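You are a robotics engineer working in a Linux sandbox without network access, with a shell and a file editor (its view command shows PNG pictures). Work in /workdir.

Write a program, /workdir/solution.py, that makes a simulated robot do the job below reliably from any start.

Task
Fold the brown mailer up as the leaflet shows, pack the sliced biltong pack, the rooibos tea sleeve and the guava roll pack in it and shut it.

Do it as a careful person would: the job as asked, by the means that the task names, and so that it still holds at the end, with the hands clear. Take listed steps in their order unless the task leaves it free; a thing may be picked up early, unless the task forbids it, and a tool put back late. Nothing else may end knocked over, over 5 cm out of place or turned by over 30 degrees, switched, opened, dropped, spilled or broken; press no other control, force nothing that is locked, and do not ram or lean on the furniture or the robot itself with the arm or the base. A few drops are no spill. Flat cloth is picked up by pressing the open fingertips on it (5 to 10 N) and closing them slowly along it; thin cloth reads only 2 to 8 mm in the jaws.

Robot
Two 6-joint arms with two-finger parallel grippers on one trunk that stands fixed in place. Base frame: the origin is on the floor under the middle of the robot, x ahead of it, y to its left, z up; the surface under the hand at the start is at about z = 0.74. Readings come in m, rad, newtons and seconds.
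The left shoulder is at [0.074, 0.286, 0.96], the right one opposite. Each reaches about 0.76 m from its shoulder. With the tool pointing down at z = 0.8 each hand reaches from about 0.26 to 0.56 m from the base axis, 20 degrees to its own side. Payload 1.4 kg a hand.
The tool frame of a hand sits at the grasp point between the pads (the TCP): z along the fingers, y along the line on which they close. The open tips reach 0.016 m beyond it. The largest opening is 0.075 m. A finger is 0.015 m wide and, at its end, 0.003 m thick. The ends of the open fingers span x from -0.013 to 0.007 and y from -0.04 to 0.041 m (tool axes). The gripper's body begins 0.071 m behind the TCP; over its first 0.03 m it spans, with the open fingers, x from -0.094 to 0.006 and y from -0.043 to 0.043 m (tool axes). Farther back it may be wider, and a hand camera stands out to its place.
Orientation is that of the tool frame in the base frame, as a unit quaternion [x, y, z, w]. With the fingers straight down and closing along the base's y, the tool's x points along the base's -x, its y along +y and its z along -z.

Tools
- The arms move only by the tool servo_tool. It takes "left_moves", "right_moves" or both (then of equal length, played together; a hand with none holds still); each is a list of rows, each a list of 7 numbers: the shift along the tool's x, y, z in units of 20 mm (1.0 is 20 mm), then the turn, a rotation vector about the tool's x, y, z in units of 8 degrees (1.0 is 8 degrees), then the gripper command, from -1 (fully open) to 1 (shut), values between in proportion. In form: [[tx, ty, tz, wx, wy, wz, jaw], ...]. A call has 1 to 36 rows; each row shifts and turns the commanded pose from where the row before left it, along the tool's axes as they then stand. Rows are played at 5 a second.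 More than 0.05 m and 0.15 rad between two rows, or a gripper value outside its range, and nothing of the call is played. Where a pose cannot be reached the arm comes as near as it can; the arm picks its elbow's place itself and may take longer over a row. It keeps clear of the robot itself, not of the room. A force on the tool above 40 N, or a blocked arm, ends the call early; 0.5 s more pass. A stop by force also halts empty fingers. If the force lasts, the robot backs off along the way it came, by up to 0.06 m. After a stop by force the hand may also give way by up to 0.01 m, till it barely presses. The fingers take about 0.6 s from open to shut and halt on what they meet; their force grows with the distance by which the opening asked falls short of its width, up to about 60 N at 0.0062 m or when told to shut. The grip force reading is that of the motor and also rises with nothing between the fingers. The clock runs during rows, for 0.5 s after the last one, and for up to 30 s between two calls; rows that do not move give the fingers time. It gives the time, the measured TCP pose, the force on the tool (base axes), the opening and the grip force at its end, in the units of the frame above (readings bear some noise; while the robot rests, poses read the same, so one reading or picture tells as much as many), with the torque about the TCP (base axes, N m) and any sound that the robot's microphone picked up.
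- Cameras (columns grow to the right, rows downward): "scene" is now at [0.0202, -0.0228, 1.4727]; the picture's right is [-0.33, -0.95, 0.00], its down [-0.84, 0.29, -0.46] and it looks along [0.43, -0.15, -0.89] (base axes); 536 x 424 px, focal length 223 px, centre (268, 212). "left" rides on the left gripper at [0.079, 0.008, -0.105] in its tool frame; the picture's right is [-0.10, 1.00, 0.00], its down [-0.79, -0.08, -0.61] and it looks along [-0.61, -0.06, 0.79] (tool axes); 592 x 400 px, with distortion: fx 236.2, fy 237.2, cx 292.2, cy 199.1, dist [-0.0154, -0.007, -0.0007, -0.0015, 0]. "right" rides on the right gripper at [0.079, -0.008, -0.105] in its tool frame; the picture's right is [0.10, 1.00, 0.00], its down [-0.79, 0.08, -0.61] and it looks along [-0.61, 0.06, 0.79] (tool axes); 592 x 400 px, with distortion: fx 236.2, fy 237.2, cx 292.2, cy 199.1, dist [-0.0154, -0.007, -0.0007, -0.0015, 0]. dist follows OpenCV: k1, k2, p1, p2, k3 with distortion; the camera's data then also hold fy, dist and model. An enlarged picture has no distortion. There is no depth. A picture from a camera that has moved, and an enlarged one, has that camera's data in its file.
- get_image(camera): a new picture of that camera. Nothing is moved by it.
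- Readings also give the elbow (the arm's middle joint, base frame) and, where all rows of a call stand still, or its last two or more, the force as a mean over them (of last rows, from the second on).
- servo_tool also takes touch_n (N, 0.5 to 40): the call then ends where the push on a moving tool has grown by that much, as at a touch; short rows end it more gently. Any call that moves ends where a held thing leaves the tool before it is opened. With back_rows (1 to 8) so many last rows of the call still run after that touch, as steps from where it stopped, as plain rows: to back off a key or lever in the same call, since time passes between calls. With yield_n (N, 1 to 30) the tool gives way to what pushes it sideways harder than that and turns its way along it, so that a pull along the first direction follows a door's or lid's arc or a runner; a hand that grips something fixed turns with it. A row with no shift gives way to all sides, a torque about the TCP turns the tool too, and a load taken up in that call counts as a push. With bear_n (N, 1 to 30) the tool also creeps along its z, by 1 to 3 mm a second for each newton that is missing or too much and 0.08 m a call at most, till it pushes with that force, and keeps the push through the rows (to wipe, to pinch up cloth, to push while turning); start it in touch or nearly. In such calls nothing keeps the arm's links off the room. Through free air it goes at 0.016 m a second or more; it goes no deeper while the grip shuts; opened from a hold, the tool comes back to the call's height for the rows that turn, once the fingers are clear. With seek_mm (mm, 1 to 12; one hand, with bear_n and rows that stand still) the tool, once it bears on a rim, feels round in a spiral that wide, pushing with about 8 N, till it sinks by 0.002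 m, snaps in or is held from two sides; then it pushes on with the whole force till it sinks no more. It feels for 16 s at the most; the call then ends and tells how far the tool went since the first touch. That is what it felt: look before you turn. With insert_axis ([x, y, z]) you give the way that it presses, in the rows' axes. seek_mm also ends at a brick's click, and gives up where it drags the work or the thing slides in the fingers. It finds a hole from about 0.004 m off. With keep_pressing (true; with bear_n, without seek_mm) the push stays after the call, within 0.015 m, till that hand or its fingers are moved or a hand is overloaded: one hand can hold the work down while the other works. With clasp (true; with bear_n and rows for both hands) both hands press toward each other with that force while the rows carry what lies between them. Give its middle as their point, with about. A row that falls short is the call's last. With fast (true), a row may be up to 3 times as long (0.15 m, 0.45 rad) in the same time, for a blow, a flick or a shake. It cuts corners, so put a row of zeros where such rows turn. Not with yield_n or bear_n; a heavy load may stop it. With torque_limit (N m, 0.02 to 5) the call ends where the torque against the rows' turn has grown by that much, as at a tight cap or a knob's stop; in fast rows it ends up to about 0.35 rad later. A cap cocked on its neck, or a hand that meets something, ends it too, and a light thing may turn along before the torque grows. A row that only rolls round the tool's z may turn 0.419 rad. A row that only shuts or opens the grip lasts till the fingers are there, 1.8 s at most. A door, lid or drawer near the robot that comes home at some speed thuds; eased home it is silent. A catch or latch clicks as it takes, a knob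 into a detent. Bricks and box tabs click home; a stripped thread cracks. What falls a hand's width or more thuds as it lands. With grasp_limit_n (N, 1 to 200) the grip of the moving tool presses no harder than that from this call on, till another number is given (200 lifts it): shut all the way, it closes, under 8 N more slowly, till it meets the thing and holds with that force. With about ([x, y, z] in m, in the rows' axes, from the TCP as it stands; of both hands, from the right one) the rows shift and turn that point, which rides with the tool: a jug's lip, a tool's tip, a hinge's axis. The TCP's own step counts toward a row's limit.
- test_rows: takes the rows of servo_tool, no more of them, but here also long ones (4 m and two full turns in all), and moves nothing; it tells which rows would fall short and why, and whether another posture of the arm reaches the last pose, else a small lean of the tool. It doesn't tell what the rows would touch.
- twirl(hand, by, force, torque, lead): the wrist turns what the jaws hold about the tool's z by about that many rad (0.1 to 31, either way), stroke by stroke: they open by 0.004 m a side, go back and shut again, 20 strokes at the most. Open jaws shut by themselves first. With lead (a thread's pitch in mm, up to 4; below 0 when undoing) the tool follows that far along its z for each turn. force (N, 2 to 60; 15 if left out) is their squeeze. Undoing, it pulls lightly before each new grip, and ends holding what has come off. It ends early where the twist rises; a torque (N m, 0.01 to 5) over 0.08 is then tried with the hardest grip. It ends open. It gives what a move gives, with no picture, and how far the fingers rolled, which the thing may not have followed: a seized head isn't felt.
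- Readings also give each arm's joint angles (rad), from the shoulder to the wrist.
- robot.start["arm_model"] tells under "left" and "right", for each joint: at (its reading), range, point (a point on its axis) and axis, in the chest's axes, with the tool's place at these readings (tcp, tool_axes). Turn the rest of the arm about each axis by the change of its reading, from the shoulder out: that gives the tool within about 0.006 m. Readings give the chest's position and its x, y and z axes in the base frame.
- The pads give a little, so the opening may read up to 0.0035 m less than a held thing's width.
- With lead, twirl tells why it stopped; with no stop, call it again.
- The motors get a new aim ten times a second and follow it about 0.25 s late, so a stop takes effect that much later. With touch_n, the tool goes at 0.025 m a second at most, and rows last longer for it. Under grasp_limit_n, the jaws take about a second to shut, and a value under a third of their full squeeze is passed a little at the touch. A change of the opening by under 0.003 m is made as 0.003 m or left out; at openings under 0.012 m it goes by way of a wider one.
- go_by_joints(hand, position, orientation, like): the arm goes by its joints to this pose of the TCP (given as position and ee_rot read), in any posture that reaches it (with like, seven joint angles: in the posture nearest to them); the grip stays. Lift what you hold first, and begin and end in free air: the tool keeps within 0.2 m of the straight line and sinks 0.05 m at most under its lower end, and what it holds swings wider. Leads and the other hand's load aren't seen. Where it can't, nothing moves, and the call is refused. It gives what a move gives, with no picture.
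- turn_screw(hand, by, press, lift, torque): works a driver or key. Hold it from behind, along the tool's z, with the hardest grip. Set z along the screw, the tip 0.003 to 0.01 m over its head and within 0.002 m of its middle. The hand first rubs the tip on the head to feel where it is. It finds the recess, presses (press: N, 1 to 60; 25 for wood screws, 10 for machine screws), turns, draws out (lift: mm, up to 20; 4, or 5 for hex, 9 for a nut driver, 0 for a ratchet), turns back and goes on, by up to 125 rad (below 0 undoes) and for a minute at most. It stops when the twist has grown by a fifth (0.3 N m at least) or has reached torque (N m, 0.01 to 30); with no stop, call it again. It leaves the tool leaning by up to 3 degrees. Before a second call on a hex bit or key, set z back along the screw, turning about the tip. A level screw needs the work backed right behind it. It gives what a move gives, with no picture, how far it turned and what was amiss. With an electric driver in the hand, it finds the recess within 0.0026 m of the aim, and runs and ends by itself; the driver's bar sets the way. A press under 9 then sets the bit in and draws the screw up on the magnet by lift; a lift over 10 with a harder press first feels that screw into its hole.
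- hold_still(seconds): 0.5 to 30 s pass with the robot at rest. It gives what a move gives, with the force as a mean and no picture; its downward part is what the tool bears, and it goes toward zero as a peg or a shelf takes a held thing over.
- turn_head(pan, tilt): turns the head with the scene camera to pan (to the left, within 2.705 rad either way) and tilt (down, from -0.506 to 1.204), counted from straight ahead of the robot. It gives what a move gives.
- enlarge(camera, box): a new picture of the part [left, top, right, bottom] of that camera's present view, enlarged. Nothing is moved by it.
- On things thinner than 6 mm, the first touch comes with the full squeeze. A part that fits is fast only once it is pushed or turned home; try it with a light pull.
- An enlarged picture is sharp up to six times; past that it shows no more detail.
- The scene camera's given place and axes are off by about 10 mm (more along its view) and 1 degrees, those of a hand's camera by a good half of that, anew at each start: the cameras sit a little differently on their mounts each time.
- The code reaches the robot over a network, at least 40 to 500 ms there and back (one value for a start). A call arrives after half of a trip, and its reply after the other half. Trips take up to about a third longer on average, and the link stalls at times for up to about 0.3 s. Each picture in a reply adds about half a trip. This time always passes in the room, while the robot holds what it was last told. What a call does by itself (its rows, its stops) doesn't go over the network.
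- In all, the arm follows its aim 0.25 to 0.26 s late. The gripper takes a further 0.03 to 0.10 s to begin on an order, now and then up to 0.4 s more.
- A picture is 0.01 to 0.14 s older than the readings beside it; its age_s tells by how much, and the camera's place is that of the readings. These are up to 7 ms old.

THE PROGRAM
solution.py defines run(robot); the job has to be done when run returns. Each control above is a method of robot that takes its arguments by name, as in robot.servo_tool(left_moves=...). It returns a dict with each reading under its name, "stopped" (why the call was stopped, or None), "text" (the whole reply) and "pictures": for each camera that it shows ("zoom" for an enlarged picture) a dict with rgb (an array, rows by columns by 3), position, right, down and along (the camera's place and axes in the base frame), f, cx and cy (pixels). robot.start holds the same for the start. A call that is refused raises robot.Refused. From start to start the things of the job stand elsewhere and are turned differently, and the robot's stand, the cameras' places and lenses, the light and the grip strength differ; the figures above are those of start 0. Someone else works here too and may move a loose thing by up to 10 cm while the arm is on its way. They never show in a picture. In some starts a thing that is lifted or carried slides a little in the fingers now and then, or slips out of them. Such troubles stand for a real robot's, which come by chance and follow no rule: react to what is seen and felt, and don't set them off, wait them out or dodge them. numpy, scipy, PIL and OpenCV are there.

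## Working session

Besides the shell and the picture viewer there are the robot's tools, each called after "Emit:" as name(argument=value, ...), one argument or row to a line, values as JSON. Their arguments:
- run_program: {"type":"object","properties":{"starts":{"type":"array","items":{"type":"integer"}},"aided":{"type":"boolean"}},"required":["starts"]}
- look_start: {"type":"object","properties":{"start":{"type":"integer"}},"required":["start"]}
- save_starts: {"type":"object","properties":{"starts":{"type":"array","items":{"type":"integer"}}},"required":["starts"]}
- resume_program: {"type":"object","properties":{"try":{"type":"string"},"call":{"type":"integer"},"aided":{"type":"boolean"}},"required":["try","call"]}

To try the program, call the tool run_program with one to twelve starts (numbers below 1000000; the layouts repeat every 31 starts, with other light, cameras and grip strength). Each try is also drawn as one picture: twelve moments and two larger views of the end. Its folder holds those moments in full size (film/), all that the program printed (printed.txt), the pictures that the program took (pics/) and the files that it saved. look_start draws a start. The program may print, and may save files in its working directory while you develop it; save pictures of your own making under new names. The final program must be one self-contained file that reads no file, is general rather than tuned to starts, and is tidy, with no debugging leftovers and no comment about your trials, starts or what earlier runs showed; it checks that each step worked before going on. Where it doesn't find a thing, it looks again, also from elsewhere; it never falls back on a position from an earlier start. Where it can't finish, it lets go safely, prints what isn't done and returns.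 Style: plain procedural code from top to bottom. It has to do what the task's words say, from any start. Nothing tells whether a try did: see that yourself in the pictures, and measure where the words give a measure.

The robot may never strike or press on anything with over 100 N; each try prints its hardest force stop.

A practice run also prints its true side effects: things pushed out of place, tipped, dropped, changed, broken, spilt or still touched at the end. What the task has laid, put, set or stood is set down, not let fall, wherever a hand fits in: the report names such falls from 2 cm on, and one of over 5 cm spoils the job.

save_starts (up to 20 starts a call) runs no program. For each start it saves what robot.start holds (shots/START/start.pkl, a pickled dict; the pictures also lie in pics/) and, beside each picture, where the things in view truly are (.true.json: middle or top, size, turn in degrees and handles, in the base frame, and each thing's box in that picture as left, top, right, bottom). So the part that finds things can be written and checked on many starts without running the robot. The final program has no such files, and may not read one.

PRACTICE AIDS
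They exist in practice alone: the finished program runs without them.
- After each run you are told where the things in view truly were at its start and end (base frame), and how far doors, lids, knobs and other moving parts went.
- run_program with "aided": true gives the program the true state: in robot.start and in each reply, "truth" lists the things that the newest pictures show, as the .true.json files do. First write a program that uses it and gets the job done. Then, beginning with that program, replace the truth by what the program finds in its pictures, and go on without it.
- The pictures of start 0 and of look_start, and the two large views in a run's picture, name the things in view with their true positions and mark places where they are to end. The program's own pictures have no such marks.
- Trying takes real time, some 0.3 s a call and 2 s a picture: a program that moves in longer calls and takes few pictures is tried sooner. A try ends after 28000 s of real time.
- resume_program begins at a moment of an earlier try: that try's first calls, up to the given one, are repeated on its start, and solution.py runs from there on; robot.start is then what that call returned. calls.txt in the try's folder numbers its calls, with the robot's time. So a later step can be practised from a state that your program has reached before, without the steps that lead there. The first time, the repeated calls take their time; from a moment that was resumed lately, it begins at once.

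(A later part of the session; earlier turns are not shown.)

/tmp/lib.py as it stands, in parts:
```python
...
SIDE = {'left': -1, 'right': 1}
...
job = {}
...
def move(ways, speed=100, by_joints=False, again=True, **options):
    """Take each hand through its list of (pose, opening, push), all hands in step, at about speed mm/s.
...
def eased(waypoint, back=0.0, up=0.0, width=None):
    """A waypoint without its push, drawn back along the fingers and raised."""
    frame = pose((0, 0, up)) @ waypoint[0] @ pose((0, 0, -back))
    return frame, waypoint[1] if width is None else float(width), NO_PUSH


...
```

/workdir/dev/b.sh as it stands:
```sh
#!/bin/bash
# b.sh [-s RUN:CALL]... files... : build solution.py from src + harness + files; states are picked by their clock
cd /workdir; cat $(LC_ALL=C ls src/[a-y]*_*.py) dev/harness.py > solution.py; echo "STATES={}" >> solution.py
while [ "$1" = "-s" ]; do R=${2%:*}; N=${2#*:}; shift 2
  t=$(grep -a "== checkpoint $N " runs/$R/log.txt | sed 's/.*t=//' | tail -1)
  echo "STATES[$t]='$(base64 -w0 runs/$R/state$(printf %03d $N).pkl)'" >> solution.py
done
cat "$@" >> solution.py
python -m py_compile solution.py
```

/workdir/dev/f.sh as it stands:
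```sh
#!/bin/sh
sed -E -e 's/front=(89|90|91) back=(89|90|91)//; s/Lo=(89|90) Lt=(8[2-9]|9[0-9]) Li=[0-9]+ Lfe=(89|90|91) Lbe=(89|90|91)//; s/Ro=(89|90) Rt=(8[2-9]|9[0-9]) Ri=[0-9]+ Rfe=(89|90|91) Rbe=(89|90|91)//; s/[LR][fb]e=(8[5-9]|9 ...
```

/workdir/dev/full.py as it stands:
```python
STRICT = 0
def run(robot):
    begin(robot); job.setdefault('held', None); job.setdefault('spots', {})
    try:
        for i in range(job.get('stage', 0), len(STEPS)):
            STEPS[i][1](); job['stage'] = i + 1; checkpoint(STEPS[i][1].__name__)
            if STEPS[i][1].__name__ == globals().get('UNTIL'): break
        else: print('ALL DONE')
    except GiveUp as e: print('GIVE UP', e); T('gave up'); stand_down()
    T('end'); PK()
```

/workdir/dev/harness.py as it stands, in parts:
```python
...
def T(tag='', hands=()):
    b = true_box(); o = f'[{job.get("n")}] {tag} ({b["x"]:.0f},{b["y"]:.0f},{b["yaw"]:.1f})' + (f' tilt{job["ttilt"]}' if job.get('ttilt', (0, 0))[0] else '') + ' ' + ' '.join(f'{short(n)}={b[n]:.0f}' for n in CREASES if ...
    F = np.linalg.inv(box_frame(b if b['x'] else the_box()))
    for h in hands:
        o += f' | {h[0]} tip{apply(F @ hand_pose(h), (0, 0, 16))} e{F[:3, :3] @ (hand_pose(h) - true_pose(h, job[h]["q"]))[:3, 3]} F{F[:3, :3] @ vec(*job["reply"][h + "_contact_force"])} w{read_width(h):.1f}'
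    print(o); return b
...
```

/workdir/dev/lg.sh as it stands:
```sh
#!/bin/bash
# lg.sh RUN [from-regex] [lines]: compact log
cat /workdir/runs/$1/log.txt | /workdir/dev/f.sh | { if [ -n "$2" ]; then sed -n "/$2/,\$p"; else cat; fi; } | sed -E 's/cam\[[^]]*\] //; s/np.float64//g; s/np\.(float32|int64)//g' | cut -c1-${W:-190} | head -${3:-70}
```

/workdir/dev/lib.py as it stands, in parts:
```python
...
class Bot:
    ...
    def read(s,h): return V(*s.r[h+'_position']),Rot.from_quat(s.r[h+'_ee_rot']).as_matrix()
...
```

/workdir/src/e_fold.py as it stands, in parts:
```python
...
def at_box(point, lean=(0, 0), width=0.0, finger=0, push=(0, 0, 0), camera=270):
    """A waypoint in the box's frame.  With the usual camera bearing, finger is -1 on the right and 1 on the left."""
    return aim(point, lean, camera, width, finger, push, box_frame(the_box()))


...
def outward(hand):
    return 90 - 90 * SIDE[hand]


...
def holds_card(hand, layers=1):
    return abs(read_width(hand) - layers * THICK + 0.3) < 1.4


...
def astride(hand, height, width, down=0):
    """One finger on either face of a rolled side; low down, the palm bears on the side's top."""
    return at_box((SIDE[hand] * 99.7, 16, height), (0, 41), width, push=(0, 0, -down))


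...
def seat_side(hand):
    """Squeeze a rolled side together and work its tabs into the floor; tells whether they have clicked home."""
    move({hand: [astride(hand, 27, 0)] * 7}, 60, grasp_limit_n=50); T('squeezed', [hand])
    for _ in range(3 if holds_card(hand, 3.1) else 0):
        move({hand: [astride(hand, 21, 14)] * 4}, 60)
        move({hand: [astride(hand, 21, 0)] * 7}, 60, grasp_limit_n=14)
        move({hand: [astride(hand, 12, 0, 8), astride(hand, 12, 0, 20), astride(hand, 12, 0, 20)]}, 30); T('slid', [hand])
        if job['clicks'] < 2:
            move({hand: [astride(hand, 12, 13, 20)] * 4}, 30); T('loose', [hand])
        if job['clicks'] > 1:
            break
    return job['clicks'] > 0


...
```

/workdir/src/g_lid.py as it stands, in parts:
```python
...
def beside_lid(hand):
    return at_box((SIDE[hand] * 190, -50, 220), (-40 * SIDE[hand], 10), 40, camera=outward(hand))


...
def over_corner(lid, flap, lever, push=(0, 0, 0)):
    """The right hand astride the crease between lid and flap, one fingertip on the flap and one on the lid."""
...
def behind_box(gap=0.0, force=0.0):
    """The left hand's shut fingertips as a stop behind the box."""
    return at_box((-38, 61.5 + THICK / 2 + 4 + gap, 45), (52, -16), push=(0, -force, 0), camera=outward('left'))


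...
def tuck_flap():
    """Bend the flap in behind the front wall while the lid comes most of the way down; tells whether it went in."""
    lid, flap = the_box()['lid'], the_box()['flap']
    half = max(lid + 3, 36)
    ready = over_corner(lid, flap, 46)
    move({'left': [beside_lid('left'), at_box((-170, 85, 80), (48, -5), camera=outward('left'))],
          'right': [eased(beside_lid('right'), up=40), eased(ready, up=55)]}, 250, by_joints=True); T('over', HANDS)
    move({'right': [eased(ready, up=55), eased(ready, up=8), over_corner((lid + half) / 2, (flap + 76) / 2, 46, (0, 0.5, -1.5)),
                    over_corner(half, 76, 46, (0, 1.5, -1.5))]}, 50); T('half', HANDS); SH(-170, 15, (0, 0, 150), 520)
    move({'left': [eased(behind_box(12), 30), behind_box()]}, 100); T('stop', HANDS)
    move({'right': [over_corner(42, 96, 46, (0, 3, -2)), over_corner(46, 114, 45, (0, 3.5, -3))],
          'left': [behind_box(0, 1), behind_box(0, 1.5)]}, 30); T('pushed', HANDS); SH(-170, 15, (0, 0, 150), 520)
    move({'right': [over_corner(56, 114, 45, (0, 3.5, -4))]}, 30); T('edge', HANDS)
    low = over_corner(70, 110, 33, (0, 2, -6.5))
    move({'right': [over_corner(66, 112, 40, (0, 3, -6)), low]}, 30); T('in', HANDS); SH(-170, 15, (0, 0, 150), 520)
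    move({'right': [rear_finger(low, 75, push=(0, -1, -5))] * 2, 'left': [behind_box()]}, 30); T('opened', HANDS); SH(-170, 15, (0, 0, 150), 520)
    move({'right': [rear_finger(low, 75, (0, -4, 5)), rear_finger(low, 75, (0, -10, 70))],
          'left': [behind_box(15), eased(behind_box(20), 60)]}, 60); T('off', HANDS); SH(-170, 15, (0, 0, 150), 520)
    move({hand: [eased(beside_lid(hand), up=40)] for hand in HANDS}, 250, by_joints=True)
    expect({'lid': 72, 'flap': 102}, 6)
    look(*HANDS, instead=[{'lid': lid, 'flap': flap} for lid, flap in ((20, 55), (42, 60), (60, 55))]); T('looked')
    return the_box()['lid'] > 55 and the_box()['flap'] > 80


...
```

```bash
cd /workdir && python - <<'E'
s=open('src/e_fold.py').read()
old=s[s.index("    for _ in range(3 if holds_card(hand, 3.1) else 0):"):s.index("    return job['clicks'] > 0")]
new='''    if not holds_card(hand, 3.1):
        return False
    for width, force in ((9.5, 17), (10.1, 20), (9.0, 22), (9.7, 22)):
        move({hand: [astride(hand, 24, 14)] * 3 + [astride(hand, 22, width)] * 5}, 60, grasp_limit_n=14)
        move({hand: [astride(hand, 12, width, 8)] + [astride(hand, 12, width, force)] * 4}, 30); T('slid', [hand])
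        if job['clicks'] < 2:
            move({hand: [astride(hand, 12, 13, force)] * 4}, 30); T('loose', [hand])
        if job['clicks'] > 1:
            break
'''
s=s.replace(old,new)
s=s.replace("return at_box((SIDE[hand] * 99.7, 16, height), (0, 41)","return at_box((SIDE[hand] * 99.7, 18, height), (0, 41)")
open('src/e_fold.py','w').write(s)
E
W=230 dev/lg.sh 088_start2 "checkpoint.*fold_lid" 50 | cut -c1-200;  W=230 dev/lg.sh 088_start7 "checkpoint.*fold_sides" 16 | cut -c1-200
```

```text
== checkpoint 298 fold_lid t=608
[299] over (410,-12,-88.9) lid=20 flap=49 Lw=100 Rw=99 | l tip[-176.7 66.9 76.1] e[-0.3 -7.8 -3.9] F[ 1. -4. 0.8] w0.0 | r tip[-45.4 1.4 263.4] e[-3.8 -3.4 -2.7] F[ 2.4 -4.3 -4.2] w73.6
[300] half (410,-12,-88.9) lid=35 flap=78 Lw=100 Rw=99 | l tip[-176.7 69.3 77.4] e[-0.2 -5.5 -2.5] F[ 0.5 -3.4 0.5] w0.0 | r tip[-45. -23.9 153.5] e[-3.2 3.6 1.4] F[ 0.5 -0.5 3.3] w73.6
[301] stop (409,-12,-88.7) lid=35 flap=79 Lw=100 Rw=99 | l tip[-45.6 60.8 41.1] e[-1.5 3.3 -3.9] F[-1.1 1.1 -0.4] w0.0 | r tip[-44.9 -22.8 153.4] e[-3. 3.5 1.3] F[-0.4 -0.8 2.6] w73.6
[302] pushed (409,-13,-88.8) lid=44 flap=114 Lw=100 Rw=99 | l tip[-46.5 58.6 41.1] e[-1.1 1.3 -3.9] F[0.7 5.1 0.5] w0.0 | r tip[-45.4 -15.2 120.2] e[-2.4 5.6 5.7] F[-2.6 0.6 3.8] w60.4
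[303] edge (409,-13,-88.8) lid=52 flap=114 Lw=99 Rw=99 | l tip[-46.5 58.5 41. ] e[-1.1 1.2 -4. ] F[-1.2 4.7 0. ] w0.0 | r tip[-44.9 -21.6 107.9] e[-2.2 5. 6.7] F[-1.8 -1. 3.6] w61.8
[304] in (409,-13,-88.6) lid=70 flap=108 Lw=99 Rw=99 | l tip[-46.1 58.7 41. ] e[-1. 1.2 -4. ] F[0.6 4. 0. ] w0.0 | r tip[-44.9 -30.6 89.2] e[-2. 1.7 1.6] F[ 1.3 -4. 5.9] w61.1
[305] opened (409,-13,-88.3) lid=72 flap=102 Lw=99 Rw=99 | l tip[-45.8 60.6 41.7] e[-1. 2.8 -3.3] F[-0.1 -0.9 -1.3] w0.0 | r tip[-45.9 -36.9 86. ] e[-2.7 1.9 -0.2] F[-0.5 2.8 2.4] w75.0
 IK [306] left -5.0 [-12. 75.5 27. 86.8 -55.1 -80.6]
[306] off (409,-13,-88.3) lid=72 flap=102 Lw=99 Rw=99 | l tip[-95.7 69.9 62.1] e[ 0.8 -0.7 4.1] F[1.1 2.2 0.7] w0.0 | r tip[-43.2 -49.4 154.6] e[ 0. -0.4 -1.5] F[-0.2 -0.2 -1.4] w75.0
 look [-37, 41, -53] card 278 bare 0.014
 obs[310] s ok 599/658 box[-2.2 1.3 4. ] lid=39 flap=62
 obs[310] l BAD 0/1062 box[ 0. -0. -0.] flap=62
 obs[310] r ok 302/405 box[ 0.1 -0.2 0.1] flap=66
 ERR [-7.1 6.6 -0.1] 
[310] looked (404,-11,-85.0) lid=39 flap=64 Lw=99 Rw=99
[311] over (404,-11,-85.3) lid=39 flap=64 Lw=99 Rw=99 | l tip[-177.7 70.7 75.4] e[-0.2 -7.1 -4.6] F[ 0.1 -0.1 0.8] w0.0 | r tip[-43.3 -35.2 206.1] e[-1.4 -5.6 -2.7] F[ 0.5 -0.9 -0.6] w74.0
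[312] half (404,-11,-85.3) lid=43 flap=78 Lw=99 Rw=99 | l tip[-177.9 71.1 75.2] e[-0.4 -6.6 -4.7] F[-0.2 -2.5 0.3] w0.0 | r tip[-42. -28.7 138.9] e[-0.1 1.9 -0.1] F[-0.7 -1.3 0.8] w74.0
[313] stop (403,-11,-84.9) lid=44 flap=77 Lw=99 Rw=99 | l tip[-45.8 60.2 43.2] e[-0.9 -1.3 -1.7] F[ 1.3 4.3 -0.9] w0.0 | r tip[-41.6 -27. 138.7] e[ 0.4 2.3 -0.3] F[-0.2 -1. 0.4] w74.0
[314] pushed (404,-12,-84.4) lid=54 flap=108 Lw=99 Rw=99 | l tip[-46. 58.8 42.7] e[-0.5 -2.2 -2.3] F[-0.6 0.6 1.9] w0.0 | r tip[-41.8 -20.5 112.9] e[ 1.4 -2.8 -1.3] F[-1.5 -1.6 2.3] w62.8
[315] edge (404,-12,-84.4) lid=65 flap=108 Lw=99 Rw=99 | l tip[-45.8 58.9 42.8] e[-0.4 -2.1 -2.2] F[-1.4 1.8 1.8] w0.0 | r tip[-42. -26.2 97.7] e[ 1.2 -2.7 -3.2] F[-1.1 -0.5 2.9] w62.9
[316] in (404,-12,-84.4) lid=76 flap=104 Lw=99 Rw=99 | l tip[-45.9 58.8 42.8] e[-0.4 -2.2 -2.2] F[-0. 0.8 0.5] w0.0 | r tip[-42.2 -31.4 83.8] e[ 1. -2.3 -3.6] F[ 1.6 -4. 7.1] w63.1
[317] opened (404,-12,-84.3) tilt(1, 1) front=87 back=91 lid=76 flap=100 Lw=99 Rw=99 | l tip[-45.9 61.8 44.5] e[-0.7 0.6 -0.5] F[-0.6 -0.9 -1.4] w0.0 | r tip[-44.3 -32.5 84.8] e[-0.7 2.9 -1.1] F[-0.3 
[318] off (403,-11,-83.9) lid=76 flap=101 Lw=99 Rw=99 | l tip[-89.3 94.1 77.5] e[ 0.5 -3.4 -2.4] F[ 0.4 -5. -0.2] w0.0 | r tip[-42.1 -45.1 153.9] e[ 0.8 -0.9 -2. ] F[ 0.9 -1.3 -1.4] w74.9
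 look [-228, -155, -158] card 306 bare 0.002
 obs[322] s ok 581/630 box[-1. -0.1 1.1] lid=72 flap=102
 obs[322] l BAD 342/1036 box[ 0.3 0. -0. ] lid=75 flap=102
 obs[322] r ok 264/402 box[ 0.2 -0. -0. ] lid=77 flap=102
 ERR [-6.9 6.4 -0. ] 
[322] looked (403,-11,-84.0) lid=76 flap=101 Lw=99 Rw=99
[324] shut (403,-11,-83.9) lid=91 flap=88 Lw=99 Rw=99 | l tip[-197.9 -53.1 262.9] e[ 0.2 -1.7 2.9] F[0.7 1.5 1.2] w40.1 | r tip[ -7. -39.3 73.2] e[-0. -1.4 -1. ] F[-0.1 0.2 15.2] w0.0
[325] free (403,-11,-83.9) lid=91 flap=88 Lw=99 Rw=99 | l tip[-197.9 -53.2 262.8] e[ 0.2 -1.8 2.8] F[0.2 1.1 0. ] w40.1 | r tip[ -6.7 -38.6 134.2] e[ 0.3 -0.8 -0.1] F[ 1.5 0. -1.4] w0.0
 look [-25] card 315 bare 0.000
 obs[330] s ok 590/638 box[0.4 0. 0. ] lid=90 flap=90
 obs[330] l BAD 350/1102 box[ 0.1 0.1 -0. ] lid=90 flap=90
 obs[330] r ok 319/471 box[ 0. -0. 0.] lid=88 flap=87
 ERR [-6.6 6.3 0. ] 
[330] looked (403,-11,-84.0) lid=91 flap=88 Lw=99 Rw=99
== checkpoint 330 shut_lid t=665
ALL DONE
[330] end (403,-11,-84.0) lid=91 flap=88 Lw=99 Rw=99
 sli[ 2.6 5.8 11. ] -1/0 roo[-2.8 2.3 29. ] -1/0 gua[-3.8 2.4 46. ] 1/0
== checkpoint 199 fold_sides t=423
 look_down sliced 0.99 [500.7 440.6 8.3] [-1.1 1.5 -0.5]
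 settle [ 1.6 -1.8 -2.4 0.1 0.1 -0.4]
[205] gripped (401,-6,-90.1) | l tip[-445.7 91.8 3.4] e[-1.6 1.5 3. ] F[ 0.3 -1.5 1.4] w55.9
 sli[-448.2 103.3 8. ] -81/0 roo[326.9 74.5 9. ] 77/0 gua[364.2 -94.4 8. ] 16/0
 look [] card 603 bare 0.020
 obs[208] s ok 671/1190 box[ 0.4 0.1 -0. ] 
 ERR [-1.9 3. -0.4] lid:-5/-1 Ri:90/86
 ![209] stopped in row 4 (left hand): the held thing left the tool
survey {'sliced ': ((0.9), array([406.5, 283.9, 89.1]))}
 look_down sliced 1.0 [403.7 285.6 89.6] [-2.8 1.6 0.5]
[222] gripped (401,-6,-90.2) | l tip[-301.1 -0.1 1.1] e[ 0.4 -1.8 -0.9] F[0.1 1. 1.3] w55.9
 sli[-288. 6. 8.] 0/0 roo[326.8 75.1 9. ] 77/0 gua[364.3 -93.8 8. ] 16/0
 look [] card 610 bare 0.019
 obs[225] s ok 693/1207 box[0.2 0.1 0. ] 
 ERR [-1.8 3.1 -0.2] lid:-5/-1 Ri:90/86
```

```bash
cd /workdir && python - <<'E'
s=open('src/g_lid.py').read()
s=s.replace("""    ready = over_corner(lid, flap, 46)
    move({'left': [beside_lid('left'), at_box((-170, 85, 80), (48, -5), camera=outward('left'))],
""","""    ready, at_corner = over_corner(lid, flap, 46), at_box((-170, 85, 80), (48, -5), camera=outward('left'))
    move({'left': [beside_lid('left'), at_corner],
""")
s=s.replace("'left': [behind_box(15), eased(behind_box(20), 60)]}, 60)","'left': [behind_box(12), at_corner]}, 80)")
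open('src/g_lid.py','w').write(s)
E
grep -ah -A1 "^  IK" runs/088_*/log.txt | cut -c1-70 | paste - - - | cut -c1-130; dev/b.sh dev/full.py
```

```text
  IK [302] left -0.5 [-29.8 -23.5 175.3 -53.1 -23.5 -76.5]	[302] off (410,4,-89.0) front=90 back=90 lid=16 flap=52 Lo=90 Lt=90 Li	
  IK [146] right 1.4 [  23.1   37.6  119.3    9.4   29.3 -116.5]	[146] swept (463,31,-88.7) front=91 back=14 Lt=12 Lfe=96 Lbe=90 R
  IK [278] left -2.2 [-32.2 -26.9 177.1 -51.5 -23.5 -82.6]	[278] off (395,-2,-90.0) front=90 back=91 lid=17 flap=52 Lo=90 Lt=90 L	
  IK [262] right -0.4 [ 6.  29.9 67.3 88.3 -1.3 -5.7]	  IK [263] right 1.0 [ 6.  29.9 67.3 86.9 -1.3 -5.7]	[263] end (395,-1,-84.0
--	  IK [288] left -5.3 [-13.3  75.8  26.7  89.  -52.4 -85.9]	[288] off (406,-7,-90.4) front=90 back=91 lid=70 flap=104 Lo=90 Lt=9
--	  IK [306] left -5.0 [-12.   75.5  27.   86.8 -55.1 -80.6]	[306] off (409,-13,-88.3) front=89 back=91 lid=72 flap=102 Lo=90 Lt=
--	  IK [274] left 0.9 [-34.5 -19.6 173.4 -55.7 -20.4 -77.7]	[274] off (412,-15,-89.0) front=90 back=91 lid=17 flap=50 Lo=90 Lt=82
--	  IK [300] left -2.6 [-34.5 -24.7 176.  -54.3 -21.3 -80.1]	[300] off (404,-8,-90.0) front=90 back=91 lid=18 flap=50 Lo=90 Lt=89
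--	  IK [139] right -0.3 [  23.2   37.3  119.1   10.2   27.8 -118.2]	[139] swept (464,29,-88.6) front=91 back=14 Lt=13 Li=4 Lfe=10
  IK [140] right 0.7 [  22.3   39.7  114.2   13.3   27.9 -117.2]	[140] nipped (463,28,-89.1) front=91 back=14 Lt=13 Li=4 Lfe=101 L
[141] right front ear (463,28,-89.1) front=91 back=14 Lt=13 Li=4 Lfe=1	--	  IK [278] left -0.7 [-35.9 -23.3 175.1 -52.2 -17.1 -80.
[278] off (399,-6,-89.0) front=90 back=91 lid=18 flap=50 Lo=90 Lt=88 L		
```

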